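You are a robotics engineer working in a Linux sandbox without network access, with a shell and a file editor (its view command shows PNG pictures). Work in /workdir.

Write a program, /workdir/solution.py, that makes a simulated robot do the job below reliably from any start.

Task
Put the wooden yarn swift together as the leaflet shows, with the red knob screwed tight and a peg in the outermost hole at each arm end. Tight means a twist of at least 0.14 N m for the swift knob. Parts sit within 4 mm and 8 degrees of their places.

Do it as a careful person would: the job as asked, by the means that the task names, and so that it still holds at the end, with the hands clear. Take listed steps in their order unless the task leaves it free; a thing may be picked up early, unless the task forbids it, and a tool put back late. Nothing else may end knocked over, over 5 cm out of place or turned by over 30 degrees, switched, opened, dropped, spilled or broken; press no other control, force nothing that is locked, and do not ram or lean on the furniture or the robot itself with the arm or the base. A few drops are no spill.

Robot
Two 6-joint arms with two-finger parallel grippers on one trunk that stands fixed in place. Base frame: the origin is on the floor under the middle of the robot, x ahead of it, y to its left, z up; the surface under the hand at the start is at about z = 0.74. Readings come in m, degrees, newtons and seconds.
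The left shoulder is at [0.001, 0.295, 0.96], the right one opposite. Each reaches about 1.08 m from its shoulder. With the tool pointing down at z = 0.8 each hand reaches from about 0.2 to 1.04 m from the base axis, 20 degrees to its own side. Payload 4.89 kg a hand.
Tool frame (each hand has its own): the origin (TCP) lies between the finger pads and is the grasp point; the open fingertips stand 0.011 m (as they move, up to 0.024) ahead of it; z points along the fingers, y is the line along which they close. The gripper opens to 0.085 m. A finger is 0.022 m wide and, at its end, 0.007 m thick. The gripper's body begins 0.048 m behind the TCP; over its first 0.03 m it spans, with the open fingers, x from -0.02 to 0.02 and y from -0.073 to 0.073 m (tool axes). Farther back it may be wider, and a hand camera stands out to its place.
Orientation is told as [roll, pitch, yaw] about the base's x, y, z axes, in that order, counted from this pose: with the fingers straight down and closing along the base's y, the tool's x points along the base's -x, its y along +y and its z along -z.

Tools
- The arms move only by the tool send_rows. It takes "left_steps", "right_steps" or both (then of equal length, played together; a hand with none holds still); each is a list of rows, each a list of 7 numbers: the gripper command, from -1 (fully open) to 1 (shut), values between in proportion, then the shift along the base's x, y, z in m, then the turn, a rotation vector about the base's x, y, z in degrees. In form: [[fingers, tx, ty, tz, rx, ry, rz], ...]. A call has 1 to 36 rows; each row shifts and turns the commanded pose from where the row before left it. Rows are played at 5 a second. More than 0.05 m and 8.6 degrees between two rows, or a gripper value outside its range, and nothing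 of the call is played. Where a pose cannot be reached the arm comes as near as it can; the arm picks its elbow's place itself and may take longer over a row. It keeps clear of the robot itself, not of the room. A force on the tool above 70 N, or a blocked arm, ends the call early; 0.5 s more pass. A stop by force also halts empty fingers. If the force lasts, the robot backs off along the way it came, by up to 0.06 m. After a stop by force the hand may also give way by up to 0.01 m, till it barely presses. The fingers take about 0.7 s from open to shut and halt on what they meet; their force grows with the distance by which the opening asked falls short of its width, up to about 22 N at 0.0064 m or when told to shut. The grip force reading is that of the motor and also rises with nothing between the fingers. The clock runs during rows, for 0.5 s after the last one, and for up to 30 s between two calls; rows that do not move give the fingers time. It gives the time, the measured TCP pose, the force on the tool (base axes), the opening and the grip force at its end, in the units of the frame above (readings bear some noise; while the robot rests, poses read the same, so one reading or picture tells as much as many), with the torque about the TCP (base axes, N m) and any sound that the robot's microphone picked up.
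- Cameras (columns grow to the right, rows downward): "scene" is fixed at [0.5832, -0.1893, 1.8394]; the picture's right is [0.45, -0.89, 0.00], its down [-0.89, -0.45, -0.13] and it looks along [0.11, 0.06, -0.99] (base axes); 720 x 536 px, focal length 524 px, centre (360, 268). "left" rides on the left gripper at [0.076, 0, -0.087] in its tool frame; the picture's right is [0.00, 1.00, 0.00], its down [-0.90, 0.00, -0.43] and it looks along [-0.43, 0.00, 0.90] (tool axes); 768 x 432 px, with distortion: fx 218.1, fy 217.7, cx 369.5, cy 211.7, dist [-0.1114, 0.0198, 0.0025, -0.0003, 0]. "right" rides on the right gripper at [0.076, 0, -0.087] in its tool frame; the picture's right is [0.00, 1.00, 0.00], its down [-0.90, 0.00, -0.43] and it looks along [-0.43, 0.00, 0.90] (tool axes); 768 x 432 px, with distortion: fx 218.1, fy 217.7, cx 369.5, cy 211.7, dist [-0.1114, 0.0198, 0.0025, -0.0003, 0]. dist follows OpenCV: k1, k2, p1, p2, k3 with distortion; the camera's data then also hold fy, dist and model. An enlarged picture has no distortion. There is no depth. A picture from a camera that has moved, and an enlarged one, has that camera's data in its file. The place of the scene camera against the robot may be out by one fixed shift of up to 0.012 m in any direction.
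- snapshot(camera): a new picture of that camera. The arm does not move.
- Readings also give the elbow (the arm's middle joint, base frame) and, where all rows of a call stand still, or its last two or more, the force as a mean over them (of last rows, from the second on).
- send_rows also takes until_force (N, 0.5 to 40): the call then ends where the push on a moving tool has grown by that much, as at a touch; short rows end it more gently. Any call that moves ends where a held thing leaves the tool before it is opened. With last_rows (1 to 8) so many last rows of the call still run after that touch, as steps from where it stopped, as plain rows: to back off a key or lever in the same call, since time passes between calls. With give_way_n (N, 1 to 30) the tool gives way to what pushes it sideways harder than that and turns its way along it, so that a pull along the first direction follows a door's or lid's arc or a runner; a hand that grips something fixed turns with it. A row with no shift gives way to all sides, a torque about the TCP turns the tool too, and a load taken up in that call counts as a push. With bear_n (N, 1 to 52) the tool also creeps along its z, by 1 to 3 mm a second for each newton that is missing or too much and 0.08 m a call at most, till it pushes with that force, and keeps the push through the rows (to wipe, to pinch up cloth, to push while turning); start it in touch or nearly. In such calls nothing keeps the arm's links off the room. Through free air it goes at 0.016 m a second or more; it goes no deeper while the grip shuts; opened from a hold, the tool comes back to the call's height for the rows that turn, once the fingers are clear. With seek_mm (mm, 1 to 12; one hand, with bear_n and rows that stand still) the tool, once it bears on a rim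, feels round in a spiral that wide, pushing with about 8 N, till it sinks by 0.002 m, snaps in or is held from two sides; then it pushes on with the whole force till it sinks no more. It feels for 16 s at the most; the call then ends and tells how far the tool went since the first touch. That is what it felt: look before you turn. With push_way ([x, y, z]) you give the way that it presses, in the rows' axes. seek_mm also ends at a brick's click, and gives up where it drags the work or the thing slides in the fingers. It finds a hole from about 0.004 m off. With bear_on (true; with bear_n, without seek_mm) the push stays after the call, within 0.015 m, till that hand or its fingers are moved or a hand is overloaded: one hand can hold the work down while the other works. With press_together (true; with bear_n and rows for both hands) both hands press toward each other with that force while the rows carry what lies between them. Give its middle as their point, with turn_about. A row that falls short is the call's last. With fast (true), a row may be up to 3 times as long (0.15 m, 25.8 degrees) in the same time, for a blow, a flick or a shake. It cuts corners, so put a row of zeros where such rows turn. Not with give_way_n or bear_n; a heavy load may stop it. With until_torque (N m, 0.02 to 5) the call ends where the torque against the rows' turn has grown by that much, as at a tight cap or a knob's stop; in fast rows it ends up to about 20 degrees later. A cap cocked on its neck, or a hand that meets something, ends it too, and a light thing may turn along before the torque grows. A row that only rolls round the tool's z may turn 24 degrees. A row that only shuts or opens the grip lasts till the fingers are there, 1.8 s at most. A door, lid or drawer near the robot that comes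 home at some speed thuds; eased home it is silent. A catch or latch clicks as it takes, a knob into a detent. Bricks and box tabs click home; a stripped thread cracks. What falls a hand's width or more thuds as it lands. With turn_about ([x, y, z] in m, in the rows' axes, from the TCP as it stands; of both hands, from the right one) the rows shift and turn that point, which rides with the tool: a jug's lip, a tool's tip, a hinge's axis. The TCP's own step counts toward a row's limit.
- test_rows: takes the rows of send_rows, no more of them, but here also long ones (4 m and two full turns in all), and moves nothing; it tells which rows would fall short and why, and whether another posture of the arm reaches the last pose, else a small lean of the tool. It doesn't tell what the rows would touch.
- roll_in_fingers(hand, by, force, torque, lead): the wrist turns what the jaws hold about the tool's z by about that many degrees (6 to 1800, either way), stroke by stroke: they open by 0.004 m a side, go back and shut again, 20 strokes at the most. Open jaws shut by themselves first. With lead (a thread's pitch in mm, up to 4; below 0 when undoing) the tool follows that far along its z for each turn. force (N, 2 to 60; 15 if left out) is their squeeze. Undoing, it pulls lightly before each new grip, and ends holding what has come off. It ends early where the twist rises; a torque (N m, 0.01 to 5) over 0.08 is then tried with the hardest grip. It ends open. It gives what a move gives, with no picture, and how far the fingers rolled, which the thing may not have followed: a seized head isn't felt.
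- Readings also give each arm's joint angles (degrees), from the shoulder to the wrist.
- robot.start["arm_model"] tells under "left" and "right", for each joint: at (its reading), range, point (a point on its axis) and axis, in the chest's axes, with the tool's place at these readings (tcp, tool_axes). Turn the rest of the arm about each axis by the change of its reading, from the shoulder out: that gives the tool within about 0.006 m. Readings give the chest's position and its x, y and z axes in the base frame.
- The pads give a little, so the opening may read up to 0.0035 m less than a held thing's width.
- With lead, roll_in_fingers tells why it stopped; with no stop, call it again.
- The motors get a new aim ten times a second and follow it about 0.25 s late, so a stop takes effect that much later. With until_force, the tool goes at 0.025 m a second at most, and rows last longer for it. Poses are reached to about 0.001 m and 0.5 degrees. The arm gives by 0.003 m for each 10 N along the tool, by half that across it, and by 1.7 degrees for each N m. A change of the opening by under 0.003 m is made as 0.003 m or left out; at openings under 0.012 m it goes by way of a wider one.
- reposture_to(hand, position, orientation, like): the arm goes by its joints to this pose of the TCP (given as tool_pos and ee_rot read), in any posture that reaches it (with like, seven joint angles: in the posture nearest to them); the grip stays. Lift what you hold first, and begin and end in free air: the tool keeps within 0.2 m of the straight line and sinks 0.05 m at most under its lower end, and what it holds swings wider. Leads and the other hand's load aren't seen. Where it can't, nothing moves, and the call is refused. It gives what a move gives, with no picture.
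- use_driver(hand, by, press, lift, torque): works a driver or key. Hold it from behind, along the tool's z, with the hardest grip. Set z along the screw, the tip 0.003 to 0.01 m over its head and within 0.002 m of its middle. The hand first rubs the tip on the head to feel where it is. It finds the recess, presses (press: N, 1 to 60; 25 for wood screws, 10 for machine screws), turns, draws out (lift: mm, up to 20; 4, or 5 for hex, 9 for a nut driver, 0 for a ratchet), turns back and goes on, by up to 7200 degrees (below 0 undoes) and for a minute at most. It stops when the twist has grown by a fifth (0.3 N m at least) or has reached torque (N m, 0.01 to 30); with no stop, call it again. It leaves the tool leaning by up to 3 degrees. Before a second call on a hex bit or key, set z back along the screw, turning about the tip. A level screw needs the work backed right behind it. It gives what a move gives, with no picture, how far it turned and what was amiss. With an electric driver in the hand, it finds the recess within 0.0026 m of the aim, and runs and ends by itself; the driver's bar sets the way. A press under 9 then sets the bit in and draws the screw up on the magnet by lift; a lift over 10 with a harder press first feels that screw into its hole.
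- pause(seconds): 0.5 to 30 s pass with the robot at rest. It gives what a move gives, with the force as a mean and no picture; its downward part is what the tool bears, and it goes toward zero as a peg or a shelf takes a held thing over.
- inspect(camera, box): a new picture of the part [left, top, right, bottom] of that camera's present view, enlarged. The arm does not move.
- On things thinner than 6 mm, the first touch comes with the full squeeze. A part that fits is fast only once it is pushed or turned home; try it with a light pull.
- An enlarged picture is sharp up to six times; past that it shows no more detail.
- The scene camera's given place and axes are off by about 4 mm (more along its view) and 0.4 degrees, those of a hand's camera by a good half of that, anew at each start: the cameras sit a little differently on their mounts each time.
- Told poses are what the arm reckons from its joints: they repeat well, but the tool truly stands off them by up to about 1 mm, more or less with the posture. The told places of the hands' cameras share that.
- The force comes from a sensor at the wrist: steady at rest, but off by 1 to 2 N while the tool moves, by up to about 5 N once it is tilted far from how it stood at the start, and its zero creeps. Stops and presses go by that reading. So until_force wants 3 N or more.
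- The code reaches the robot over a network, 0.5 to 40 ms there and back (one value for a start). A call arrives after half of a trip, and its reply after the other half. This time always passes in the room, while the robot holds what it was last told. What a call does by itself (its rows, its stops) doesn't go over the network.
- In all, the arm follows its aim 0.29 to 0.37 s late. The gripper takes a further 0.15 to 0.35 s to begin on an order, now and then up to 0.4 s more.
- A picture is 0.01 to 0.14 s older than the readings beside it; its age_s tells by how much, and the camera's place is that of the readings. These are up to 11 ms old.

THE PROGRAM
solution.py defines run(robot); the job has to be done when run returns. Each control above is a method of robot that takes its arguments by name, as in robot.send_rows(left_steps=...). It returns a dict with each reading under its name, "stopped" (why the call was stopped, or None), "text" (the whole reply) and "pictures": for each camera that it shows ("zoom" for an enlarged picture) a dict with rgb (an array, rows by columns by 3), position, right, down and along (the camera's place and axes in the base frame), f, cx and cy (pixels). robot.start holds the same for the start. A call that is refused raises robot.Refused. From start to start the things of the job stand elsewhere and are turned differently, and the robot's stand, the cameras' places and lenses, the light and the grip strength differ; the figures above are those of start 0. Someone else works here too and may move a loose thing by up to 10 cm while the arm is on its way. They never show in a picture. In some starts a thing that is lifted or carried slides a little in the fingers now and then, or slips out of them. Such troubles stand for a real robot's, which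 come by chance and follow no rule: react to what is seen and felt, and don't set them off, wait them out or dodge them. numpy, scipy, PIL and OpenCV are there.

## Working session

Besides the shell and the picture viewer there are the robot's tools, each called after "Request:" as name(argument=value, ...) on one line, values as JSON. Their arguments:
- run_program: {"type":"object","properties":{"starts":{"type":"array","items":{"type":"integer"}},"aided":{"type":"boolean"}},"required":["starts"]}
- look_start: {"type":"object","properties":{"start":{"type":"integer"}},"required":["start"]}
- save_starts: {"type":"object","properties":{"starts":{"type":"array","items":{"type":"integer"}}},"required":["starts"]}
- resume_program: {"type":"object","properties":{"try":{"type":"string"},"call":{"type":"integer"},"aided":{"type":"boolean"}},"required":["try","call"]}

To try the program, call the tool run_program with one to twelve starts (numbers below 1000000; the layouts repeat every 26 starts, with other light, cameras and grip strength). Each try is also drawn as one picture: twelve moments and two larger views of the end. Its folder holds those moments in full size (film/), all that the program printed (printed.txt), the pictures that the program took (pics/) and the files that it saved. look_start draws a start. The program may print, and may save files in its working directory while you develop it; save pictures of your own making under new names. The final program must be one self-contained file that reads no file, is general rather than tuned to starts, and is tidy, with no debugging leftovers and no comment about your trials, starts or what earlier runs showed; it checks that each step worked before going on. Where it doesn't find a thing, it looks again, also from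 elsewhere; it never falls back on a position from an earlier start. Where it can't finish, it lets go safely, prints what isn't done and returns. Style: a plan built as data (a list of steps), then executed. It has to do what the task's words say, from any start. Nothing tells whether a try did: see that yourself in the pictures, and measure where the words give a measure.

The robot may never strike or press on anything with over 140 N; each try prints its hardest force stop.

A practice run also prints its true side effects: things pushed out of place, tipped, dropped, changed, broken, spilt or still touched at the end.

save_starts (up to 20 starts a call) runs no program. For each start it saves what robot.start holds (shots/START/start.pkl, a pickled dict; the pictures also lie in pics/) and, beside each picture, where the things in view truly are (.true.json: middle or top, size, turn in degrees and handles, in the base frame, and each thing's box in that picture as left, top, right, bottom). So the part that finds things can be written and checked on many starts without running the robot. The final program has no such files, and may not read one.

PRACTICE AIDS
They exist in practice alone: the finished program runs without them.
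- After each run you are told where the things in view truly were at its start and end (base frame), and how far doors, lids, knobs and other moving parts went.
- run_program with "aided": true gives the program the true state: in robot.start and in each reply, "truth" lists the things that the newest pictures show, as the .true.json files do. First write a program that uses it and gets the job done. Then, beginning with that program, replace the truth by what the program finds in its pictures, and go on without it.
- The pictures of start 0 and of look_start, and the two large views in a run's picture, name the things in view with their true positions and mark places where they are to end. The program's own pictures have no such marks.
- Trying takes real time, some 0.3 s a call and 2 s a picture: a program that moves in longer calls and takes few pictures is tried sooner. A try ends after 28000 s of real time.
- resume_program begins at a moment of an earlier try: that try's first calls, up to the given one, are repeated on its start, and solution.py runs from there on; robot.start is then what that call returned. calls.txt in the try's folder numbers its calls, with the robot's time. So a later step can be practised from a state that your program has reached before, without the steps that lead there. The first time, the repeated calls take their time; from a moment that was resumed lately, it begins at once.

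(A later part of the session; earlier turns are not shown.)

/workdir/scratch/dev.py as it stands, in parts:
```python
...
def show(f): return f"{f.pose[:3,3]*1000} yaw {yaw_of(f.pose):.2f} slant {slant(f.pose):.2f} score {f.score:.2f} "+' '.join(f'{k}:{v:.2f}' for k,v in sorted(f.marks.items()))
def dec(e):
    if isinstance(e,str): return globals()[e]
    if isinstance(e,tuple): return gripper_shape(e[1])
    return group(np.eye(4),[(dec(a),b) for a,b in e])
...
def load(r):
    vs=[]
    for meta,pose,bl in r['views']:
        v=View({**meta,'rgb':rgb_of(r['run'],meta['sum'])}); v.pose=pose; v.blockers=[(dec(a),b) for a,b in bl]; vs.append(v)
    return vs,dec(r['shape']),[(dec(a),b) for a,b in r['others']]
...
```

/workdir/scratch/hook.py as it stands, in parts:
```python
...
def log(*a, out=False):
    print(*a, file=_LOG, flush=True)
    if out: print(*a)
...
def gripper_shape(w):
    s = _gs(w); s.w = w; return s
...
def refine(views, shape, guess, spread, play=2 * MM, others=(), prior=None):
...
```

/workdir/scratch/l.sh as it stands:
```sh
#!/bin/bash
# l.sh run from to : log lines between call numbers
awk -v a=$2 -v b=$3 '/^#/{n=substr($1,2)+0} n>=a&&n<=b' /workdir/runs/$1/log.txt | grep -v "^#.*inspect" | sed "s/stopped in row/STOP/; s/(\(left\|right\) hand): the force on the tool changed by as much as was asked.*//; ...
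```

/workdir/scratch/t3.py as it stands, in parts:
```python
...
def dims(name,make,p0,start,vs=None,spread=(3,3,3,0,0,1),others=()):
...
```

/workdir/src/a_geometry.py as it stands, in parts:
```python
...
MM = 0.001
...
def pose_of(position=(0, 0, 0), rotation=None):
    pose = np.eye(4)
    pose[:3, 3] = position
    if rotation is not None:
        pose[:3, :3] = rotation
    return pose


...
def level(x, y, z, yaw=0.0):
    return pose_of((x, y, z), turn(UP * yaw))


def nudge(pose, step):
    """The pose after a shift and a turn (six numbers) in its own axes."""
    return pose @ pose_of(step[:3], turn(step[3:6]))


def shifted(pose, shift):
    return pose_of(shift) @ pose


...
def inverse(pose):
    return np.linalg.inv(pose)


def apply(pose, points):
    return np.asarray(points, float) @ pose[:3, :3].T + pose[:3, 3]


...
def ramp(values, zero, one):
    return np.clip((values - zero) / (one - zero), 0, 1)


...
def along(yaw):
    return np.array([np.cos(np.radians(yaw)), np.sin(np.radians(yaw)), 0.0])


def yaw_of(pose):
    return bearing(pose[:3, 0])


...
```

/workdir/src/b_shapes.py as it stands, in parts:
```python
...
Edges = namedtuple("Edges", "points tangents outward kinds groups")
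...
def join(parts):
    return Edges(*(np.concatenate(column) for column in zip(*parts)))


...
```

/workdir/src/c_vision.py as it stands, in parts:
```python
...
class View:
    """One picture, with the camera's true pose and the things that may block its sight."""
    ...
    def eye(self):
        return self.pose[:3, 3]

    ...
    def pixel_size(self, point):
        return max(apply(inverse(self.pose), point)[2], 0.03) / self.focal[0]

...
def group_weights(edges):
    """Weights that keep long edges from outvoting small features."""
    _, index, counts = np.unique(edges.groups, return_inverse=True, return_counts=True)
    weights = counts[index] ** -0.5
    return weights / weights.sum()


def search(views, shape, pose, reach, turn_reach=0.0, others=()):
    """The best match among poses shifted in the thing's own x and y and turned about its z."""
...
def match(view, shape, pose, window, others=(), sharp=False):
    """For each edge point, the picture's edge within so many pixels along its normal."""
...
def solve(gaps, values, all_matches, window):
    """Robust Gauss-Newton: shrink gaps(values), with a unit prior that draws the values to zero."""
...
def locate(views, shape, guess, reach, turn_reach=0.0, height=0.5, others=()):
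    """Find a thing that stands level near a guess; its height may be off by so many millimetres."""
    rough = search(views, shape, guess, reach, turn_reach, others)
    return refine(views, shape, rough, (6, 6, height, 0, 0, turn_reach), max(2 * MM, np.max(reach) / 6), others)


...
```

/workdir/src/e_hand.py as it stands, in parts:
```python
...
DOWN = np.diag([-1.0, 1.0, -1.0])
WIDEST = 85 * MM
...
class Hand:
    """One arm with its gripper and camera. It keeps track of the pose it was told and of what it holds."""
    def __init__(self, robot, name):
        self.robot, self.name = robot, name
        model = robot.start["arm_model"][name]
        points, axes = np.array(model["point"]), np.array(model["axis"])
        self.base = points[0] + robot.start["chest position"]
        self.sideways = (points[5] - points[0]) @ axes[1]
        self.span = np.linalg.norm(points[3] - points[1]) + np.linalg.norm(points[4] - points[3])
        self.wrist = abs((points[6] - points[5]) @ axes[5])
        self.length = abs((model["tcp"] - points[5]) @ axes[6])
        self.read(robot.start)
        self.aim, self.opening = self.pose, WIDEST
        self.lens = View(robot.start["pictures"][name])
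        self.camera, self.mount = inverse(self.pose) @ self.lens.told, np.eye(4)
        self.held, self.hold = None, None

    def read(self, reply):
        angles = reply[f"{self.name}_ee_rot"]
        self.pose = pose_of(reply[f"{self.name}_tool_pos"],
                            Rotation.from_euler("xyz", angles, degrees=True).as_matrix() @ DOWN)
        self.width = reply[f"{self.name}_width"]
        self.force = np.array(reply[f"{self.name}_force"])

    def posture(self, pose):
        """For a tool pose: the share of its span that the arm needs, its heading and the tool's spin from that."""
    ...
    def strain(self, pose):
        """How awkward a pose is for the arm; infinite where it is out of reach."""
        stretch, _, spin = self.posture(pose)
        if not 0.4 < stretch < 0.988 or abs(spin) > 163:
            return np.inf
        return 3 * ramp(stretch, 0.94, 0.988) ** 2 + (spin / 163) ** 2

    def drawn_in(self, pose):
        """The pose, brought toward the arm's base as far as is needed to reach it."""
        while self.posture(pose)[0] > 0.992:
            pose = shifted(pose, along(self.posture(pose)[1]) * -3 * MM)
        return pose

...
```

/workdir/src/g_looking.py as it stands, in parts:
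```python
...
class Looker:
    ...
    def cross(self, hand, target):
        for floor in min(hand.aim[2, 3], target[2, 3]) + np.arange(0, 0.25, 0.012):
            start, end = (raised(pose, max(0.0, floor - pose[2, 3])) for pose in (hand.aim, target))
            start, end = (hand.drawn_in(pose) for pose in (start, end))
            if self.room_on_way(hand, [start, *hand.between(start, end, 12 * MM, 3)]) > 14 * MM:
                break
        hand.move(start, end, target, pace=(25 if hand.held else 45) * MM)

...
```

Request:
resume_program(try="runs/012_start4", call=34)

```text
start 4: the program ran to its end; ended at 497 s after 202 calls; force stops 0; side effects: none; picture: runs/018_start4/film.png
truly, at the start (base frame, m): 
truly, at the end (base frame, m): 
== end 2 (call 34, t 0, real 0)
ASTRAY [978.7 165.  792.8] yaw -157.9 sl 15.2 (np.float64(0.9846843172985438), np.float64(-3.595938996539145), np.float64(26.236906083269304)) [946.9 153.  801.3] yaw -149.1 sl 13.0
left cross foot 10
ASTRAY [ 780.4 -252.4  859.9] yaw 107.6 sl 28.2 (np.float64(0.981700742932085), np.float64(-28.873415405834486), np.float64(-46.204468920470106)) [ 782.8 -247.6  859.7] yaw 110.5 sl 27.9
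ASTRAY [ 831.5 -208.7  835. ] yaw -177.5 sl 20.4 (np.float64(0.97765748220953), np.float64(-33.00488564614551), np.float64(34.52641022617547)) [ 895.2 -110.7  789.8] yaw -117.2 sl 28.9
left pin foot 10
left lower arm 10
left spacer 6
ASTRAY [858.1 310.6 781.9] yaw -130.4 sl 29.2 (np.float64(0.9856723393922318), np.float64(3.0363975437252106), np.float64(42.871414737008394)) [858.3 303.8 781.6] yaw -137.5 sl 27.3
left knob 6
TOUCH left [720.3  20.2 765. ] [-0.6, 0.2, 0.4] 0.0144
TOUCH left [839.7  50.4 765.2] [-0.9, 0.1, 0.4] 0.0144
TOUCH left [720.2 279.6 765. ] [-0.4, 0.0, 0.2] 0.0144
right pin foot 10
right upper arm 10
right lower arm 10
right spacer 6
right knob 6
TOUCH right [720.3  21.3 764.1] [0.0, -0.2, 0.6] 0.0151
TOUCH right [839.4  49.8 764.3] [0.1, -0.3, 0.6] 0.0151
TOUCH right [ 740.8 -259.8  764.1] [0.2, -0.3, 0.5] 0.0151
```

```bash
cd /workdir && grep -B3 "ASTRAY" runs/018_start4/log.txt | cut -c1-260; grep -B1 STRETCH runs/018_start4/log.txt | grep -o " e[0-9.]*$\|STRETCH.*" | paste - - | awk '{e=substr($1,2); if ($3>0.93) print e, $3, cos(e/2*3.14159/180)}' | sort -n | head -20; scratch/l.sh 018_start4 120 132 200
```

```text
#37 inspect left [164, 152, 292, 272]
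#38 t76.4 send l 9r d[ 74.1  32.4 -21.7]  -> [946.9 153.  801.3] [-9.6, 8.8, 30.9] w85.1 F[-0.1, -0.4, -1.0] T[0.01, -0.02, -0.01]   e1.8
   TEXT left hand out of reach, approached as far as the arm can: row 5 (row 5: joint 3 at its end (1 is at the shoulder); short by 0.018 m and 5.0 degrees)
ASTRAY [978.7 165.  792.8] yaw -157.9 sl 15.2 (np.float64(0.9846843172985438), np.float64(-3.595938996539145), np.float64(26.236906083269304)) [946.9 153.  801.3] yaw -149.1 sl 13.0
--
#59 inspect left [182, 8, 310, 154]
#60 t128.5 send l 17r d[-152.2 -147.    32.4]  -> [ 782.8 -247.6  859.7] [-11.7, -25.5, -69.5] w85.1 F[1.0, -0.4, -1.2] T[-0.03, 0.13, -0.11]   e1.1
   TEXT left hand out of reach, approached as far as the arm can: row 14 (row 14: joint 3 at its end (1 is at the shoulder); short by 0.008 m and 3.0 degrees)
ASTRAY [ 780.4 -252.4  859.9] yaw 107.6 sl 28.2 (np.float64(0.981700742932085), np.float64(-28.873415405834486), np.float64(-46.204468920470106)) [ 782.8 -247.6  859.7] yaw 110.5 sl 27.9
--
#69 inspect left [307, 45, 441, 143]
#70 t143.6 send l 17r d[-64.3 -95.7  55.6]  -> [ 895.2 -110.7  789.8] [-14.7, 25.2, 62.8] w85.1 F[1.4, -0.7, -1.6] T[-0.02, 0.15, -0.14]   e1.1
   TEXT left hand out of reach, approached as far as the arm can: row 1 (row 1: joint 3 at its end (1 is at the shoulder); short by 0.02 m and 0.0 degrees)
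ASTRAY [ 831.5 -208.7  835. ] yaw -177.5 sl 20.4 (np.float64(0.97765748220953), np.float64(-33.00488564614551), np.float64(34.52641022617547)) [ 895.2 -110.7  789.8] yaw -117.2 sl 28.9
--
#116 inspect left [169, 94, 297, 201]
#117 t253.1 send l 28r d[-41.7 200.9 -23.1]  -> [858.3 303.8 781.6] [13.7, 23.8, 42.5] w85.1 F[-0.8, 0.0, -1.4] T[-0.03, -0.02, -0.03]   e1.6
   TEXT left hand out of reach, approached as far as the arm can: row 25 (row 25: joint 3 at its end (1 is at the shoulder); short by 0.008 m and 7.0 degrees)
ASTRAY [858.1 310.6 781.9] yaw -130.4 sl 29.2 (np.float64(0.9856723393922318), np.float64(3.0363975437252106), np.float64(42.871414737008394)) [858.3 303.8 781.6] yaw -137.5 sl 27.3
TRETCH STRETCH 1
TRETCH STRETCH 1
TRETCH e1.3 1
TRETCH e101.7 1
TRETCH e104.4 1
TRETCH e111.0 1
TRETCH e115.4 1
TRETCH e118.5 1
TRETCH e14.1 1
TRETCH e15.2 1
TRETCH e17.0 1
TRETCH e17.3 1
TRETCH e21.7 1
TRETCH e24.4 1
TRETCH e24.6 1
TRETCH e26.6 1
TRETCH e33.3 1
TRETCH e33.4 1
TRETCH e41.9 1
TRETCH e43.6 1
left knob 6
#121 t261.3 l 11r d[-198.3 -211.1 -59.4] -> [720.2 20.4 785.1] [-0.1, -0.2, -21.4] w14.4 F[-0.2, -0.4, -0.5] T[0.07, -0.03, -0.03] e71.7
#122 t262.6 l 3r d[0. 0. -15.] -> [720.4 20.4 770.4] [-0.1, -0.2, -21.4] w14.4 F[-0.3, 0.0, 0.2] T[0.0, -0.04, -0.01] e72.0
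#123 t265.1 l 22r d[0. 0. -15.] uf3 -> [720.3 20.2 765. ] [-0.1, -0.1, -21.4] w14.4 F[-0.5, 0.0, 0.4] T[-0.01, -0.08, 0.0] STOP 10 
#124 t266.6 paus r 0r d {'seconds': 1} -> [498.7 -679.1 1050.7] [-0.1, -0.1, 0.0] w85.1 F[0.1, 0.1, 0.2] T[0.0, 0.02, -0.01] e102.3
 TEXT 
TOUCH left [720.3 20.2 765. ] [-0.6, 0.2, 0.4] 0.0144
#125 t267.8 l 3r d[-0.3 -0.2 20. ] -> [720.3 20.3 785.3] [-0.1, 0.2, -20.9] w14.4 F[-0.6, -0.1, -0.5] T[0.0, -0.09, -0.03] e71.3
#126 t269.9 l 7r d[120. 30. 0.] -> [839.6 50.4 784.9] [0.0, 0.4, -16.4] w14.4 F[-1.1, -0.1, -0.1] T[-0.01, -0.15, -0.02] e44.3
#127 t271.1 l 3r d[0. 0. -15.] -> [839.7 50.4 770. ] [0.0, 0.4, -16.4] w14.4 F[-0.5, -0.2, 0.2] T[0.01, -0.07, -0.01] e44.7
#128 t273.9 l 22r d[0. 0. -15.] uf3 -> [839.7 50.4 765.2] [0.0, 0.4, -16.4] w14.4 F[-1.1, -0.2, 0.8] T[0.03, -0.18, 0.0] STOP 11 
#129 t275.4 paus r 0r d {'seconds': 1} -> [498.7 -679.1 1050.7] [-0.1, -0.1, 0.0] w85.1 F[0.3, 0.0, 0.3] T[0.01, 0.05, 0.0] e102.3
 TEXT 
TOUCH left [839.7 50.4 765.2] [-0.9, 0.1, 0.4] 0.0144
#130 t276.6 l 3r d[0.3 -0.4 19.8] -> [840.3 49.6 785.1] [-0.1, -0.1, -16.4] w14.4 F[-0.4, 0.0, -0.4] T[-0.02, -0.07, -0.02] e44.7
#131 t279.3 l 10r d[-120. 230. 0.] -> [719.9 279.7 784.4] [0.1, -0.2, -0.3] w14.4 F[-0.6, 0.4, 0.4] T[-0.04, -0.11, 0.0] e92.7
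#132 t280.6 l 3r d[0. 0. -15.] -> [720.1 279.5 770.1] [0.1, -0.2, -0.3] w14.4 F[-0.3, 0.0, 0.2] T[-0.02, -0.05, 0.0] e93.0
```

```bash
cd /workdir && python - <<'EOF'
import re,numpy as np,pickle
exec(open('scratch/dev.py').read())
s0=pickle.load(open('runs/012_start4/start.pkl','rb'))
class R: start=s0
H={n:Hand(R,n) for n in ('left','right')}
m=s0['arm_model']['left']
for k in m: print(k,np.round(np.array(m[k],float),4).tolist())
print(H['left'].__dict__['sideways'],H['left'].span,H['left'].wrist,H['left'].length, s0['chest position'], s0['chest axes'])
rows=[]
for l in open('runs/018_start4/log.txt'):
    mm=re.search(r'send (.) .*-> \[(.*?)\] \[(.*?)\] w.* e([0-9.]+)',l)
    if not mm: continue
    h=H['left' if mm[1]=='l' else 'right']
    p=np.array(mm[2].split(),float)/1000; a=eval(mm[3]); e=float(mm[4])
    pose=pose_of(p,Rotation.from_euler('xyz',a,degrees=True).as_matrix()@DOWN)
    st,hd,sp=h.posture(pose); z=pose[:3,2]
    a1,a2=0.425,0.3922
    rows.append((e,st,np.sqrt(a1*a1+a2*a2+2*a1*a2*np.cos(np.radians(e)))/(a1+a2),np.degrees(np.arcsin(z@along(hd))),np.degrees(np.arcsin(z@along(hd+90))),mm[1]))
for r in sorted(rows)[:30]: print(r[5],' '.join(f'{x:8.4f}' for x in r[:5]), f'{(r[1]-r[2])*817:.1f}')
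EOF
```

```text
at [19.92, 12.94, 0.0, 93.39, 106.44, 89.92, 19.99]
range [[-170.0, 170.0], [-95.0, 112.0], [0.0, 0.0], [2.0, 164.0], [-66.0, 273.0], [-170.0, 170.0], [-175.0, 175.0]]
point [[0.06, 0.42, 0.0], [0.013, 0.2903, 0.0], [0.013, 0.2903, 0.0], [0.1471, 0.381, 0.4142], [0.5008, 0.2528, 0.304], [0.4575, 0.1334, 0.304], [0.5517, 0.0991, 0.2042]]
axis [[0.0, 0.0, -1.0], [0.3407, 0.9402, 0.0], [0.0, 0.0, 0.0], [0.3407, 0.9402, 0.0], [-0.3407, -0.9402, 0.0], [0.9402, -0.3407, 0.0019], [-0.0013, 0.0019, 1.0]]
slides [0.0, 0.0, 0.0, 0.0, 0.0, 0.0, 0.0]
tcp [0.5518, 0.0989, 0.0621]
tool_axes [[-1.0, -0.0013, -0.0013], [-0.0013, 1.0, -0.0019], [0.0013, -0.0019, -1.0]]
-0.13403306999999998 0.836738643389588 0.10006322999999995 0.24208814 [-0.0001, -0.0002, 0.9599] [[1.0, 0.0004, 0.0], [-0.0004, 1.0, 0.0], [0.0, 0.0, 1.0]]
l   1.1000   0.9760   1.0000  10.7586 -26.5049 -19.6
l   1.1000   0.9763   1.0000  10.7657 -25.3973 -19.3
l   1.3000   0.9761   0.9999  10.7595 -26.5045 -19.5
l   1.6000   0.9765   0.9999 -26.9111  -4.0359 -19.1
l   1.8000   0.9761   0.9999  -1.3936 -12.9176 -19.5
l   4.5000   0.9758   0.9992  23.7109  -9.1377 -19.1
l   5.6000   0.9756   0.9988  -8.0393  -9.8986 -19.0
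l   8.2000   0.9739   0.9974  28.7234  -4.1766 -19.2
r   8.5000   0.9737   0.9973   7.1160  28.8396 -19.2
l  14.1000   0.9689   0.9925  10.6869 -25.4666 -19.2
l  14.1000   0.9692   0.9925  22.1630  -1.9561 -19.0
r  15.2000   0.9682   0.9912 -16.5590  -5.6822 -18.8
l  15.5000   0.9677   0.9909  16.2918   5.0591 -18.9
r  17.0000   0.9659   0.9890   0.4401 -24.1836 -18.9
l  17.2000   0.9657   0.9888  -0.1402 -10.2474 -18.9
r  17.3000   0.9659   0.9886  28.7878   2.7406 -18.6
r  19.5000   0.9627   0.9856  -0.2006  -0.0988 -18.7
r  21.7000   0.9594   0.9822  -5.2733   8.3701 -18.6
r  21.9000   0.9591   0.9818   0.1991   0.2009 -18.5
r  22.6000   0.9580   0.9806   0.1992   0.2008 -18.5
r  23.1000   0.9569   0.9798   0.1992   0.2008 -18.7
r  24.4000   0.9547   0.9775  20.8072  17.9767 -18.6
l  24.6000   0.9535   0.9771  17.6686  26.0406 -19.3
r  26.6000   0.9508   0.9732  -8.9017  -3.5108 -18.3
l  32.5000   0.9375   0.9601  15.2646 -12.2386 -18.5
r  33.3000   0.9362   0.9581  -3.2304   9.9022 -17.9
l  33.4000   0.9354   0.9579   0.8502   9.3900 -18.4
r  33.4000   0.9356   0.9579   7.3325  14.7123 -18.2
l  33.5000   0.9348   0.9576  11.7030  -7.1683 -18.7
l  36.7000   0.9266   0.9492   4.2672   7.4315 -18.5
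```

```bash
cd /workdir && python - <<'EOF'
s=open('src/e_hand.py').read()
s=s.replace("self.span = np.linalg.norm(points[3] - points[1]) + np.linalg.norm(points[4] - points[3])","self.span = np.linalg.norm(np.cross(np.diff(points[[1, 3, 4]], axis=0), axes[1]), axis=1).sum()")
s=s.replace("if not 0.4 < stretch < 0.988 or","if not 0.4 < stretch < 0.994 or").replace("ramp(stretch, 0.94, 0.988)","ramp(stretch, 0.95, 0.994)").replace("self.posture(pose)[0] > 0.992:","self.posture(pose)[0] > 0.996:").replace("along(self.posture(pose)[1]) * -3 * MM","along(self.posture(pose)[1]) * -MM")
open('src/e_hand.py','w').write(s)
EOF
cat > scratch/bundle.py <<'EOF'
exec(open('/workdir/scratch/dev.py').read())
from scipy.optimize import least_squares
run=sys.argv[1]
data=pickle.load(open(f'/workdir/runs/{run}/dims.pkl','rb'))
obs=[]
for d in data:
    v=View({**d['meta'],'rgb':d['rgb']}); v.blockers=[(gripper_shape(WIDEST),d['tool'])]
    sh=dec(d['shape']); ot=[(dec(a),b) for a,b in d['others']]
    f=locate([v],sh,d['pose'],8*MM,0 if sh.round else 2,4,ot)
    f=refine([v],sh,f.pose,(3,3,5,0,0,0 if sh.round else 1),1.5*MM,ot)
    m=match(v,sh,f.pose,max(3.0,0.9*MM/v.pixel_size(f.pose[:3,3])),ot,True)
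    print(d['hand'],d['shape'],show(f))
    if f.score>0.45: obs.append(dict(hand=d['hand'],shape=d['shape'],told=v.told,focal=v.focal,centre=v.centre,m=m,pose=d['pose'],px=v.pixel_size(f.pose[:3,3])))
pickle.dump([{**o,'m':[tuple(o['m'].edges),*o['m'][1:]]} for o in obs],open('/workdir/data/obs_'+run+'.pkl','wb'))
EOF
python scratch/bundle.py 018_start4
```

```text
left CROSS_FOOT [966.97  40.77 747.13] yaw 76.22 slant 0.00 score 0.84 hole:0.71 notch:1.00 side:0.82
left CROSS_FOOT [967.06  41.9  746.75] yaw 76.26 slant 0.00 score 0.82 hole:0.78 notch:0.89 side:0.79
left CROSS_FOOT [966.99  40.28 746.31] yaw 76.41 slant 0.00 score 0.72 hole:0.71 notch:0.79 side:0.67
left CROSS_FOOT [969.12  40.77 747.56] yaw 76.58 slant 0.00 score 0.82 hole:0.85 notch:0.95 side:0.65
left CROSS_FOOT [966.02  37.21 746.68] yaw 76.37 slant 0.00 score 0.86 hole:0.79 notch:0.94 side:0.86
left CROSS_FOOT [970.22  38.45 745.87] yaw 76.59 slant 0.00 score 0.71 hole:0.57 notch:0.91 side:0.66
left CROSS_FOOT [968.8   37.14 740.17] yaw 74.81 slant 0.00 score 0.65 hole:0.88 notch:0.69 side:0.38
left CROSS_FOOT [967.04  37.1  746.3 ] yaw 76.38 slant 0.00 score 0.82 hole:0.74 notch:1.00 side:0.72
left CROSS_FOOT [970.14  39.91 748.22] yaw 76.51 slant 0.00 score 0.92 hole:1.00 notch:0.76 side:1.00
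left CROSS_FOOT [969.68  39.67 745.98] yaw 75.99 slant 0.00 score 0.80 hole:0.88 notch:1.00 side:0.52
left PIN_FOOT [ 858.5  -220.05  747.06] yaw 149.05 slant 0.00 score 0.86 lip:0.65 notch:0.93 pin:0.86 side:1.00
left PIN_FOOT [ 860.39 -217.67  743.72] yaw 149.02 slant 0.00 score 0.84 lip:1.00 notch:0.56 pin:0.86 side:0.95
left PIN_FOOT [ 861.32 -216.39  746.32] yaw 149.10 slant 0.00 score 0.86 lip:0.57 notch:0.95 pin:0.93 side:1.00
left PIN_FOOT [ 861.77 -216.88  746.25] yaw 148.92 slant 0.00 score 0.79 lip:0.61 notch:0.74 pin:0.97 side:0.83
left PIN_FOOT [ 859.27 -218.31  745.  ] yaw 148.54 slant 0.00 score 0.70 lip:0.57 notch:0.68 pin:0.92 side:0.66
left PIN_FOOT [ 859.54 -216.91  746.01] yaw 149.06 slant 0.00 score 0.89 lip:0.64 notch:1.00 pin:0.93 side:1.00
left PIN_FOOT [ 859.96 -218.82  744.66] yaw 149.05 slant 0.00 score 0.86 lip:0.85 notch:0.72 pin:1.00 side:0.88
left PIN_FOOT [ 859.94 -218.63  744.85] yaw 149.10 slant 0.00 score 0.85 lip:0.88 notch:0.70 pin:1.00 side:0.81
left PIN_FOOT [ 861.46 -219.02  746.62] yaw 148.96 slant 0.00 score 0.87 lip:0.61 notch:0.91 pin:0.95 side:1.00
left PIN_FOOT [ 857.69 -219.36  747.85] yaw 149.12 slant 0.00 score 0.79 lip:0.65 notch:0.83 pin:0.87 side:0.83
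left LOWER_ARM [639.25 116.51 744.53] yaw 88.86 slant 0.00 score 0.99 hole:1.00 lip:1.00 notch:0.96 side:1.00
left LOWER_ARM [638.96 115.37 744.87] yaw 88.67 slant 0.00 score 0.96 hole:1.00 lip:1.00 notch:0.84 side:1.00
left LOWER_ARM [639.46 116.08 744.5 ] yaw 88.65 slant 0.00 score 0.95 hole:1.00 lip:0.86 notch:0.94 side:1.00
left LOWER_ARM [639.46 117.1  743.16] yaw 88.59 slant 0.00 score 0.97 hole:1.00 lip:1.00 notch:0.98 side:0.92
left LOWER_ARM [640.06 114.67 744.36] yaw 88.66 slant 0.00 score 0.82 hole:1.00 lip:0.36 notch:0.93 side:1.00
left LOWER_ARM [636.82 113.56 744.67] yaw 88.90 slant 0.00 score 1.00 hole:1.00 lip:1.00 notch:1.00 side:1.00
left LOWER_ARM [638.99 115.93 744.77] yaw 88.58 slant 0.00 score 0.98 hole:1.00 lip:1.00 notch:0.91 side:1.00
left LOWER_ARM [639.43 117.33 743.21] yaw 88.83 slant 0.00 score 0.79 hole:1.00 lip:0.36 notch:0.89 side:0.90
left LOWER_ARM [637.27 114.31 744.56] yaw 88.89 slant 0.00 score 0.86 hole:0.96 lip:0.59 notch:0.89 side:1.00
left LOWER_ARM [639.42 115.36 745.39] yaw 88.66 slant 0.00 score 0.96 hole:0.96 lip:1.00 notch:0.97 side:0.91
left SPACER [775.02 101.71 744.81] yaw 0.00 slant 0.00 score 0.90 body:0.80 hole:1.00
left SPACER [772.84 101.78 744.81] yaw 0.00 slant 0.00 score 0.91 body:0.82 hole:1.00
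left SPACER [776.   100.74 744.9 ] yaw 0.00 slant 0.00 score 0.94 body:0.88 hole:1.00
left SPACER [772.92  98.96 744.08] yaw 0.00 slant 0.00 score 0.95 body:0.91 hole:1.00
left SPACER [772.9  100.44 744.99] yaw 0.00 slant 0.00 score 0.90 body:0.80 hole:1.00
left SPACER [776.38 100.83 744.87] yaw 0.00 slant 0.00 score 0.93 body:0.87 hole:1.00
left KNOB [834.97 189.82 744.2 ] yaw 0.00 slant 0.00 score 0.91 body:0.91
left KNOB [836.47 190.57 744.85] yaw 0.00 slant 0.00 score 0.97 body:0.97
left KNOB [837.57 189.72 744.33] yaw 0.00 slant 0.00 score 0.89 body:0.89
left KNOB [837.14 191.19 743.89] yaw 0.00 slant 0.00 score 0.95 body:0.95
left KNOB [835.15 191.92 744.08] yaw 0.00 slant 0.00 score 0.92 body:0.92
left KNOB [835.32 192.25 744.05] yaw 0.00 slant 0.00 score 0.97 body:0.97
right PIN_FOOT [ 859.12 -214.83  744.75] yaw 149.16 slant 0.00 score 0.74 lip:0.81 notch:0.75 pin:0.88 side:0.52
right PIN_FOOT [ 857.83 -214.76  745.54] yaw 149.15 slant 0.00 score 0.84 lip:0.79 notch:0.82 pin:0.82 side:0.93
right PIN_FOOT [ 857.1  -217.91  746.01] yaw 149.20 slant 0.00 score 0.83 lip:0.77 notch:0.76 pin:0.87 side:0.92
right PIN_FOOT [ 860.13 -217.22  746.94] yaw 148.96 slant 0.00 score 0.82 lip:0.96 notch:0.83 pin:0.76 side:0.73
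right PIN_FOOT [ 861.94 -216.5   748.61] yaw 149.32 slant 0.00 score 0.88 lip:0.70 notch:0.96 pin:0.87 side:1.00
right PIN_FOOT [ 859.05 -213.94  748.68] yaw 149.31 slant 0.00 score 0.77 lip:0.41 notch:0.83 pin:0.84 side:1.00
right PIN_FOOT [ 857.65 -215.18  747.21] yaw 149.50 slant 0.00 score 0.86 lip:0.78 notch:0.82 pin:0.87 side:0.94
right PIN_FOOT [ 859.77 -214.47  748.3 ] yaw 149.29 slant 0.00 score 0.85 lip:0.73 notch:0.94 pin:0.83 side:0.91
right PIN_FOOT [ 863.14 -219.73  747.21] yaw 149.33 slant 0.00 score 0.94 lip:0.78 notch:1.00 pin:0.97 side:1.00
right PIN_FOOT [ 858.55 -216.82  745.36] yaw 149.26 slant 0.00 score 0.83 lip:0.91 notch:0.75 pin:0.87 side:0.81
right UPPER_ARM [ 634.   -347.58  745.11] yaw 96.78 slant 0.00 score 1.00 hole:1.00 notch:1.00 side:1.00
right UPPER_ARM [ 633.31 -350.09  743.24] yaw 96.94 slant 0.00 score 0.78 hole:1.00 notch:0.82 side:0.52
right UPPER_ARM [ 633.09 -356.04  739.05] yaw 96.84 slant 0.00 score 0.44 hole:0.42 notch:0.17 side:0.73
right UPPER_ARM [ 635.73 -348.    744.68] yaw 96.98 slant 0.00 score 0.98 hole:1.00 notch:1.00 side:0.93
right UPPER_ARM [ 634.35 -348.72  745.63] yaw 96.89 slant 0.00 score 0.97 hole:1.00 notch:0.94 side:0.97
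right UPPER_ARM [ 632.59 -352.21  745.21] yaw 96.89 slant 0.00 score 1.00 hole:1.00 notch:1.00 side:1.00
right UPPER_ARM [ 631.84 -349.84  745.67] yaw 96.90 slant 0.00 score 0.97 hole:1.00 notch:0.92 side:1.00
right UPPER_ARM [ 631.28 -349.52  745.31] yaw 96.88 slant 0.00 score 0.97 hole:1.00 notch:1.00 side:0.92
right UPPER_ARM [ 633.25 -353.2   741.05] yaw 96.90 slant 0.00 score 0.49 hole:0.73 notch:0.16 side:0.58
right UPPER_ARM [ 635.66 -349.15  745.19] yaw 96.79 slant 0.00 score 0.98 hole:1.00 notch:1.00 side:0.93
right LOWER_ARM [634.69 116.33 746.69] yaw 88.95 slant 0.00 score 0.99 hole:1.00 lip:0.95 notch:0.99 side:1.00
right LOWER_ARM [634.5  117.07 744.92] yaw 89.00 slant 0.00 score 0.96 hole:1.00 lip:0.95 notch:1.00 side:0.91
right LOWER_ARM [636.13 117.66 745.01] yaw 88.87 slant 0.00 score 0.83 hole:0.96 lip:0.50 notch:0.91 side:0.96
right LOWER_ARM [635.09 117.93 745.99] yaw 88.97 slant 0.00 score 0.91 hole:1.00 lip:0.68 notch:0.95 side:1.00
right LOWER_ARM [635.16 118.71 744.69] yaw 89.05 slant 0.00 score 0.91 hole:1.00 lip:0.73 notch:0.95 side:0.95
right LOWER_ARM [633.16 116.36 744.93] yaw 88.91 slant 0.00 score 0.96 hole:1.00 lip:0.95 notch:0.90 side:0.98
right LOWER_ARM [638.05 118.57 745.16] yaw 88.99 slant 0.00 score 0.97 hole:1.00 lip:0.91 notch:0.97 side:1.00
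right LOWER_ARM [634.04 114.44 746.25] yaw 89.01 slant 0.00 score 0.90 hole:1.00 lip:0.77 notch:0.86 side:0.96
right LOWER_ARM [635.96 116.67 745.99] yaw 89.15 slant 0.00 score 0.98 hole:1.00 lip:1.00 notch:0.93 side:1.00
right LOWER_ARM [634.66 116.27 744.7 ] yaw 88.98 slant 0.00 score 0.92 hole:0.96 lip:0.95 notch:0.89 side:0.87
right SPACER [773.3  102.13 745.87] yaw 0.00 slant 0.00 score 0.92 body:0.84 hole:1.00
right SPACER [771.52 105.35 745.14] yaw 0.00 slant 0.00 score 0.95 body:0.89 hole:1.00
right SPACER [770.04 102.64 745.71] yaw 0.00 slant 0.00 score 0.94 body:0.87 hole:1.00
right SPACER [771.88 106.12 745.01] yaw 0.00 slant 0.00 score 0.94 body:0.89 hole:1.00
right SPACER [771.6  103.54 745.92] yaw 0.00 slant 0.00 score 0.95 body:0.90 hole:1.00
right SPACER [772.2   99.89 745.54] yaw 0.00 slant 0.00 score 0.92 body:0.84 hole:1.00
right KNOB [831.17 193.33 744.55] yaw 0.00 slant 0.00 score 0.94 body:0.94
right KNOB [830.56 192.97 744.93] yaw 0.00 slant 0.00 score 0.97 body:0.97
right KNOB [833.3  192.48 745.22] yaw 0.00 slant 0.00 score 0.96 body:0.96
right KNOB [831.39 192.82 744.81] yaw 0.00 slant 0.00 score 0.94 body:0.94
right KNOB [829.97 193.49 744.47] yaw 0.00 slant 0.00 score 0.98 body:0.98
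right KNOB [834.38 192.47 744.78] yaw 0.00 slant 0.00 score 1.00 body:1.00
```

```bash
cd /workdir && cat > scratch/bundle2.py <<'EOF'
exec(open('/workdir/scratch/dev.py').read())
from scipy.optimize import least_squares
obs=pickle.load(open(f'/workdir/data/obs_{sys.argv[1]}.pkl','rb'))
P={}  # name -> (init, sigma)
def par(n,v,s): P.setdefault(n,(v,s))
for h in ('left','right'):
    for i in range(3): par(f'{h}_m{i}',0,6); par(f'{h}_r{i}',0,0.5)
    par(f'{h}_table',740.3,2); par(f'{h}_f',0,0.0001 if len(sys.argv)<3 else 1)
D={'FOOT':dict(w=34.8,h=24,n=36.8,d=12,hole=9.2),'ARM':dict(w=29.6,h=18,n=30.9,d=9,hole=9.2)}
for k,d in D.items():
    for a,b in d.items(): par(f'{k}_{a}',b,3)
    par(f'{k}_foot',0,3)
par('pin_r',4,1); par('pin_h',83,3); par('SPACER_s',1,0.1); par('SPACER_h',22,3); par('KNOB_s',1,0.1); par('KNOB_h',26,3);par('SPACER_hole',9,1)
for i,o in enumerate(obs):
    k=o['hand']+o['shape']
    par(k+'_x',o['pose'][0,3]*1000,10); par(k+'_y',o['pose'][1,3]*1000,10); par(k+'_yaw',yaw_of(o['pose']),2)
    for j in range(3): par(f'v{i}_{j}',0,0.3)
names=list(P); x0=np.array([P[n][0] for n in names],float); sg=np.array([P[n][1] for n in names],float)
def resid(o,i,p):
    pts,tan,out,kinds,groups=o['m'][0]; normals,pixels,offs,st=o['m'][1:]
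    q=pts*1000; q0=q.copy(); s=o['shape']; hole=groups=='hole'; pin=groups=='pin'
    if s in('SPACER','KNOB'):
        q[~hole,:2]*=p[s+'_s']; q[hole,:2]*=p['SPACER_hole']/9; q[:,2]*=p[s+'_h']/(22 if s=='SPACER' else 26)
    else:
        k='FOOT' if 'FOOT' in s else 'ARM'; d=D[k]; body=~hole&~pin&(groups!='sockets')
        q[body,1]*=p[k+'_w']/d['w']
        n=body&(np.abs(np.abs(q0[:,0])-d['n']/2)<0.01); q[n,0]*=p[k+'_n']/d['n']
        q[hole,:2]*=p[k+'_hole']/9.2
        q[~pin,2]=np.interp(q0[~pin,2],[0,d['d'],d['h']],[p[k+'_foot'],p[k+'_d'],p[k+'_h']])
        q[pin,:2]*=p['pin_r']/4; q[pin,2]=np.interp(q0[pin,2],[12,83],[p['FOOT_d'],p['pin_h']])
    k=o['hand']+s; h=o['hand']
    pose=level(p[k+'_x']*MM,p[k+'_y']*MM,p[h+'_table']*MM,p[k+'_yaw'])
    cam=shifted(nudge(o['told'],[p[f'{h}_m{j}']*MM for j in range(3)]+[p[f'{h}_r{j}'] for j in range(3)]),np.array([p[f'v{i}_{j}'] for j in range(3)])*MM)
    c=apply(inverse(cam),apply(pose,q*MM)); uv=c[:,:2]/c[:,2:]*o['focal']*(1+p[h+'_f']/100)+o['centre']
    r=np.sum((uv-pixels)*normals,1)*o['px']*1000
    return r,st*np.sqrt(group_weights(Edges(*o['m'][0])))
def allres(z):
    p=dict(zip(names,x0+z*sg)); rs=[resid(o,i,p) for i,o in enumerate(obs)]
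    return np.concatenate([r for r,_ in rs]),np.concatenate([w for _,w in rs])
z=np.zeros(len(names)); from scipy.sparse import lil_matrix
vi=[i for i,n in enumerate(names) if n.startswith('v')]; oi=[i for i,n in enumerate(names) if not n.startswith('v')]
owner=np.concatenate([np.full(len(o['m'][1]),i) for i,o in enumerate(obs)])
for soft in (5,2,1,0.5,0.3,0.2,0.2):
    r,w=allres(z); J=np.zeros((len(r),len(names)),np.float32)
    for i in oi: dz=z.copy(); dz[i]+=1e-3; J[:,i]=(allres(dz)[0]-r)/1e-3
    for j in range(3):
        dz=z.copy(); idx=np.array([names.index(f'v{i}_{j}') for i in range(len(obs))]); dz[idx]+=1e-3
        J[np.arange(len(r)),idx[owner]]=(allres(dz)[0]-r)/1e-3
    W=(w*60)**2/(1+(r/soft)**2)**2; Hh=(J.T*W)@J+np.eye(len(z)); z=z-np.linalg.solve(Hh,(J.T*W)@r+z)
r,w=allres(z); print('median res mm',np.median(np.abs(r))); sd=np.sqrt(np.diag(np.linalg.inv(Hh)))*sg
for i in oi: print(f'{names[i]} {x0[i]+z[i]*sg[i]:.3f}±{sd[i]:.2f}',end='; ')
print('\nview offsets rms',np.std((z*sg)[vi].reshape(-1,3),0))
EOF
python scratch/bundle2.py 018_start4; python scratch/bundle2.py 018_start4 f
```

```text
median res mm 0.0803258763497529
left_m0 -1.311±0.08; left_r0 0.139±0.02; left_m1 -0.033±0.11; left_r1 -0.112±0.03; left_m2 2.651±0.16; left_r2 -0.056±0.03; left_table 741.900±0.22; left_f 0.000±0.00; right_m0 -1.177±0.11; right_r0 -0.059±0.03; right_m1 -2.134±0.12; right_r1 -0.048±0.03; right_m2 4.502±0.17; right_r2 0.011±0.04; right_table 740.427±0.22; right_f 0.000±0.00; FOOT_w 35.747±0.04; FOOT_h 23.738±0.19; FOOT_n 36.900±0.05; FOOT_d 11.844±0.20; FOOT_hole 9.460±0.05; FOOT_foot 0.375±0.21; ARM_w 29.818±0.03; ARM_h 17.982±0.18; ARM_n 30.757±0.03; ARM_d 8.968±0.18; ARM_hole 9.130±0.02; ARM_foot 0.291±0.19; pin_r 4.006±0.01; pin_h 83.298±0.19; SPACER_s 1.002±0.00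; SPACER_h 22.095±0.07; KNOB_s 0.997±0.00; KNOB_h 26.099±0.07; SPACER_hole 8.996±0.03; leftCROSS_FOOT_x 970.107±0.13; leftCROSS_FOOT_y 38.435±0.11; leftCROSS_FOOT_yaw 76.465±0.05; leftPIN_FOOT_x 861.956±0.13; leftPIN_FOOT_y -220.503±0.14; leftPIN_FOOT_yaw 149.031±0.04; leftLOWER_ARM_x 638.598±0.11; leftLOWER_ARM_y 114.778±0.10; leftLOWER_ARM_yaw 88.764±0.04; leftSPACER_x 774.705±0.14; leftSPACER_y 100.450±0.13; leftSPACER_yaw 0.108±2.00; leftKNOB_x 835.768±0.13; leftKNOB_y 191.056±0.13; leftKNOB_yaw 0.003±2.00; rightPIN_FOOT_x 860.407±0.11; rightPIN_FOOT_y -217.456±0.11; rightPIN_FOOT_yaw 149.268±0.05; rightUPPER_ARM_x 634.510±0.11; rightUPPER_ARM_y -350.014±0.12; rightUPPER_ARM_yaw 96.839±0.05; rightLOWER_ARM_x 636.161±0.11; rightLOWER_ARM_y 116.883±0.10; rightLOWER_ARM_yaw 88.961±0.05; rightSPACER_x 772.267±0.13; rightSPACER_y 103.127±0.13; rightSPACER_yaw -0.026±2.00; rightKNOB_x 833.153±0.14; rightKNOB_y 193.833±0.16; rightKNOB_yaw -0.006±2.00; 
view offsets rms [0.11 0.13 0.14]
median res mm 0.08044560162034411
left_m0 -1.312±0.08; left_r0 0.138±0.02; left_m1 -0.034±0.11; left_r1 -0.112±0.03; left_m2 2.604±0.21; left_r2 -0.056±0.03; left_table 741.903±0.22; left_f 0.036±0.09; right_m0 -1.176±0.11; right_r0 -0.058±0.03; right_m1 -2.131±0.12; right_r1 -0.048±0.03; right_m2 4.418±0.22; right_r2 0.013±0.04; right_table 740.431±0.23; right_f 0.061±0.10; FOOT_w 35.746±0.04; FOOT_h 23.741±0.19; FOOT_n 36.899±0.05; FOOT_d 11.846±0.20; FOOT_hole 9.460±0.05; FOOT_foot 0.375±0.21; ARM_w 29.819±0.03; ARM_h 17.982±0.18; ARM_n 30.758±0.03; ARM_d 8.966±0.19; ARM_hole 9.130±0.02; ARM_foot 0.287±0.19; pin_r 4.007±0.01; pin_h 83.312±0.19; SPACER_s 1.002±0.00; SPACER_h 22.095±0.07; KNOB_s 0.997±0.00; KNOB_h 26.101±0.07; SPACER_hole 8.996±0.03; leftCROSS_FOOT_x 970.105±0.13; leftCROSS_FOOT_y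 38.436±0.11; leftCROSS_FOOT_yaw 76.464±0.05; leftPIN_FOOT_x 861.954±0.13; leftPIN_FOOT_y -220.500±0.14; leftPIN_FOOT_yaw 149.031±0.04; leftLOWER_ARM_x 638.599±0.11; leftLOWER_ARM_y 114.778±0.10; leftLOWER_ARM_yaw 88.764±0.04; leftSPACER_x 774.703±0.14; leftSPACER_y 100.450±0.13; leftSPACER_yaw 0.111±2.00; leftKNOB_x 835.768±0.13; leftKNOB_y 191.056±0.13; leftKNOB_yaw 0.003±2.00; rightPIN_FOOT_x 860.400±0.11; rightPIN_FOOT_y -217.449±0.11; rightPIN_FOOT_yaw 149.263±0.05; rightUPPER_ARM_x 634.509±0.11; rightUPPER_ARM_y -350.015±0.12; rightUPPER_ARM_yaw 96.839±0.05; rightLOWER_ARM_x 636.158±0.11; rightLOWER_ARM_y 116.883±0.10; rightLOWER_ARM_yaw 88.964±0.05; rightSPACER_x 772.270±0.13; rightSPACER_y 103.126±0.13; rightSPACER_yaw -0.026±2.00; rightKNOB_x 833.154±0.14; rightKNOB_y 193.833±0.16; rightKNOB_yaw -0.007±2.00; 
view offsets rms [0.11 0.13 0.14]
```

```bash
cd /workdir && grep -n "LOWER left 60.4\|LOWER left 59.7" -B5 -A2 runs/015_start4/log.txt | cut -c1-220; grep -n "LOWER left 3.8" -B6 -A12 runs/014_start4/log.txt | cut -c1-220; sed -n 1,60p scratch/lib0.py | head -5
```

```text
86-#108 t182.2 send l 3r d[ 0.  0. -3.]  -> [815.6 -66.6 839.9] [0.0, -0.7, 29.7] w36.0 F[-0.7, -0.2, -1.1] T[0.06, -0.14, 0.0]  
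87-#109 t183.2 send l 2r d[-0.4 -0.3  0.2]  -> [815.6 -66.6 840. ] [0.0, -0.7, 29.7] w36.0 F[-1.1, -0.2, -0.9] T[0.06, -0.2, -0.01]  
88-#110 t184.3 send l 2r d[-0.4 -0.3  0.1]  -> [814.4 -67.1 840.3] [0.0, -0.7, 29.7] w36.0 F[-0.9, -0.3, -1.2] T[0.05, -0.18, 0.0]  
89-#111 t186.5 send l 8r d[ 0.  0. -9.] {'until_force': 4.0} -> [815.1 -67.3 831.6] [0.0, -0.7, 29.7] w36.0 F[-0.3, -0.5, -1.0] T[0.1, -0.07, 0.01]  
90-#112 t187.8 send l 13r d[  0.   0. -50.] {'until_force': 4.0} -> [814.9 -67.5 825.5] [0.0, -0.7, 29.7] w36.0 F[-0.2, -0.1, -1.5] T[0.03, -0.1, -0.01] stopped in row 4 (left hand): the force on the tool changed by as m
91:   LOWER left 60.4 of 71 CROSS_FOOT
92-#113 t190.2 send l 9r d[ 0.3  0.6 36.6]  -> [814.9 -67.1 861.4] [0.0, -0.7, 29.7] w36.0 F[-0.1, 0.2, -1.8] T[-0.01, -0.07, -0.02]  
93-#114 t192.1 send l 6r d[-21.3  39.1   0. ]  -> [793.5 -27.4 861.6] [0.0, -0.7, 29.7] w36.0 F[-0.7, -0.1, -1.6] T[0.05, -0.16, -0.02]  
--
137-#139 t224.5 send l 3r d[ 0.  0. -3.]  -> [814.4 -67.6 840.1] [0.1, -0.9, 29.6] w36.0 F[-0.3, 0.0, -1.3] T[0.02, -0.09, -0.02]  
138-#140 t225.5 send l 2r d[ 0.2 -0.8 -0. ]  -> [814.2 -68.7 839.8] [0.1, -0.9, 29.6] w36.0 F[-0.4, -0.1, -1.3] T[0.03, -0.1, -0.02]  
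139-#141 t226.6 send l 2r d[0.4 0.3 0.3]  -> [814.4 -68.6 840.3] [0.1, -0.9, 29.6] w36.0 F[-0.8, -0.4, -1.6] T[0.07, -0.15, -0.01]  
140-#142 t228.8 send l 8r d[ 0.  0. -9.] {'until_force': 4.0} -> [814.5 -68.5 831.4] [0.1, -0.9, 29.6] w36.0 F[-0.5, 0.1, -1.2] T[0.01, -0.11, -0.02]  
141-#143 t230.2 send l 13r d[  0.   0. -50.] {'until_force': 4.0} -> [814.6 -68.5 824.8] [0.1, -0.9, 29.6] w36.0 F[-0.2, -0.3, -0.7] T[0.04, -0.08, -0.01] stopped in row 4 (left hand): the force on the tool changed by as
142:   LOWER left 59.7 of 71 CROSS_FOOT
143-#144 t232.6 send l 9r d[-0.   0.1 37.3]  -> [814.3 -68.4 862.3] [0.1, -0.9, 29.6] w36.0 F[-0.6, 0.2, -1.6] T[-0.01, -0.12, -0.02]  
144-#145 t234.5 send l 6r d[-20.8  40.7   0. ]  -> [794.5 -28.  862.2] [0.1, -0.9, 29.6] w36.0 F[-0.3, -0.4, -1.4] T[0.06, -0.1, -0.01]  
119-#126 t206.2 send l 9r d[ 20.8 -40.8 -18.9]  -> [816.  -68.2 852.5] [0.9, -10.1, 29.7] w36.0 F[-0.9, 0.1, -0.9] T[-0.01, -0.15, -0.01]  
120-#127 t207.7 send l 4r d[ 0.  0. -3.]  -> [816.1 -68.1 849.1] [0.9, -10.1, 29.7] w36.0 F[-0.5, 0.2, -1.1] T[-0.01, -0.11, -0.01]  
121-#128 t208.7 send l 2r d[-0.7  0.5  0.1]  -> [815.4 -67.8 849.7] [0.9, -10.1, 29.7] w36.0 F[-0.5, -0.1, -1.5] T[0.05, -0.1, -0.01]  
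122-#129 t210.9 send l 8r d[ 0.  0. -9.] {'until_force': 4.0} -> [815.  -67.8 840.8] [0.9, -10.1, 29.7] w36.0 F[-0.6, 0.9, -1.2] T[-0.05, -0.08, -0.02]  
123-#130 t214.2 send l 13r d[  0.   0. -50.] {'until_force': 4.0} -> [815.4 -68.  791.1] [0.9, -10.1, 29.7] w36.0 F[-0.4, 0.3, -1.1] T[-0.01, -0.09, -0.01]  
124-#131 t217.6 send l 16r d[  0.   0. -19.] {'until_force': 4.0} -> [814.9 -67.5 778. ] [0.9, -10.1, 29.7] w36.0 F[-0.4, 0.0, 0.4] T[-0.11, -0.03, 0.03] stopped in row 14 (left hand): the force on the tool changed by as
125:   LOWER left 3.8 of 71 CROSS_FOOT
126-#132 t221.8 send l 18r d[ 0.5 -0.1 93.2]  -> [815.5 -67.7 870.9] [1.3, -10.0, 29.6] w36.0 F[-0.8, 0.0, -0.9] T[0.01, -0.13, -0.04]  
127-#133 t223.7 send l 6r d[-20.9  40.6   0. ]  -> [793.4 -26.9 870.9] [1.3, -10.0, 29.6] w36.0 F[-0.6, 0.3, -1.1] T[-0.02, -0.13, -0.04]  
128-#134 inspect left [306, 106, 441, 265]
129-   fit27 CROSS_FOOT #134 [763.6 -43.9 837.5] yaw 29.8 sl 0.4 d[-0.1 -0.1  0.2] score 0.93 hole:0.88 side:0.97
130-   HOLD True [39.9 -0.4 26.7] [ 1.1 10.4 -0. ]
131-#135 inspect left [247, 61, 387, 205]
132-   fit28 GROUP #135 [787.5 -83.5 741. ] yaw -60.1 sl 0.0 d[0.2 0.4 0.3] score 0.74 lip:0.98 notch:0.73 pin:0.78 side:0.45
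133-   fit29 PIN #135 [787.6 -83.5 740.7] yaw -60.1 sl 0.0 d[ 0.1 -0.   0. ] score 0.78 pin:0.78
134-#136 t226.7 send l 9r d[ 24.7 -41.2 -19. ]  -> [818.3 -68.3 852. ] [1.3, -10.7, 29.6] w36.0 F[-0.5, -0.1, -1.0] T[0.02, -0.11, 0.01]  
135-#137 t228.1 send l 4r d[ 0.  0. -3.]  -> [818.6 -68.2 849.1] [1.3, -10.7, 29.6] w36.0 F[-0.7, -0.1, -1.2] T[0.05, -0.13, 0.0]  
136-#138 t229.1 send l 2r d[0.6 0.1 0.1]  -> [818.6 -68.3 849.3] [1.3, -10.7, 29.6] w36.0 F[-0.8, 0.0, -1.5] T[0.04, -0.16, 0.0]  
137-#139 t230.2 send l 2r d[ 0.6  0.2 -0.1]  -> [820.2 -67.9 848.8] [1.3, -10.7, 29.6] w36.0 F[-0.8, 0.2, -0.5] T[-0.02, -0.19, -0.01]  
import numpy as np, json, time
from scipy.spatial.transform import Rotation as Rot
DOWN=np.diag([-1.,1,-1])
def rpy(a): return Rot.from_euler('xyz',a,degrees=True).as_matrix()@DOWN
def tool(yaw,tilt=0):
```

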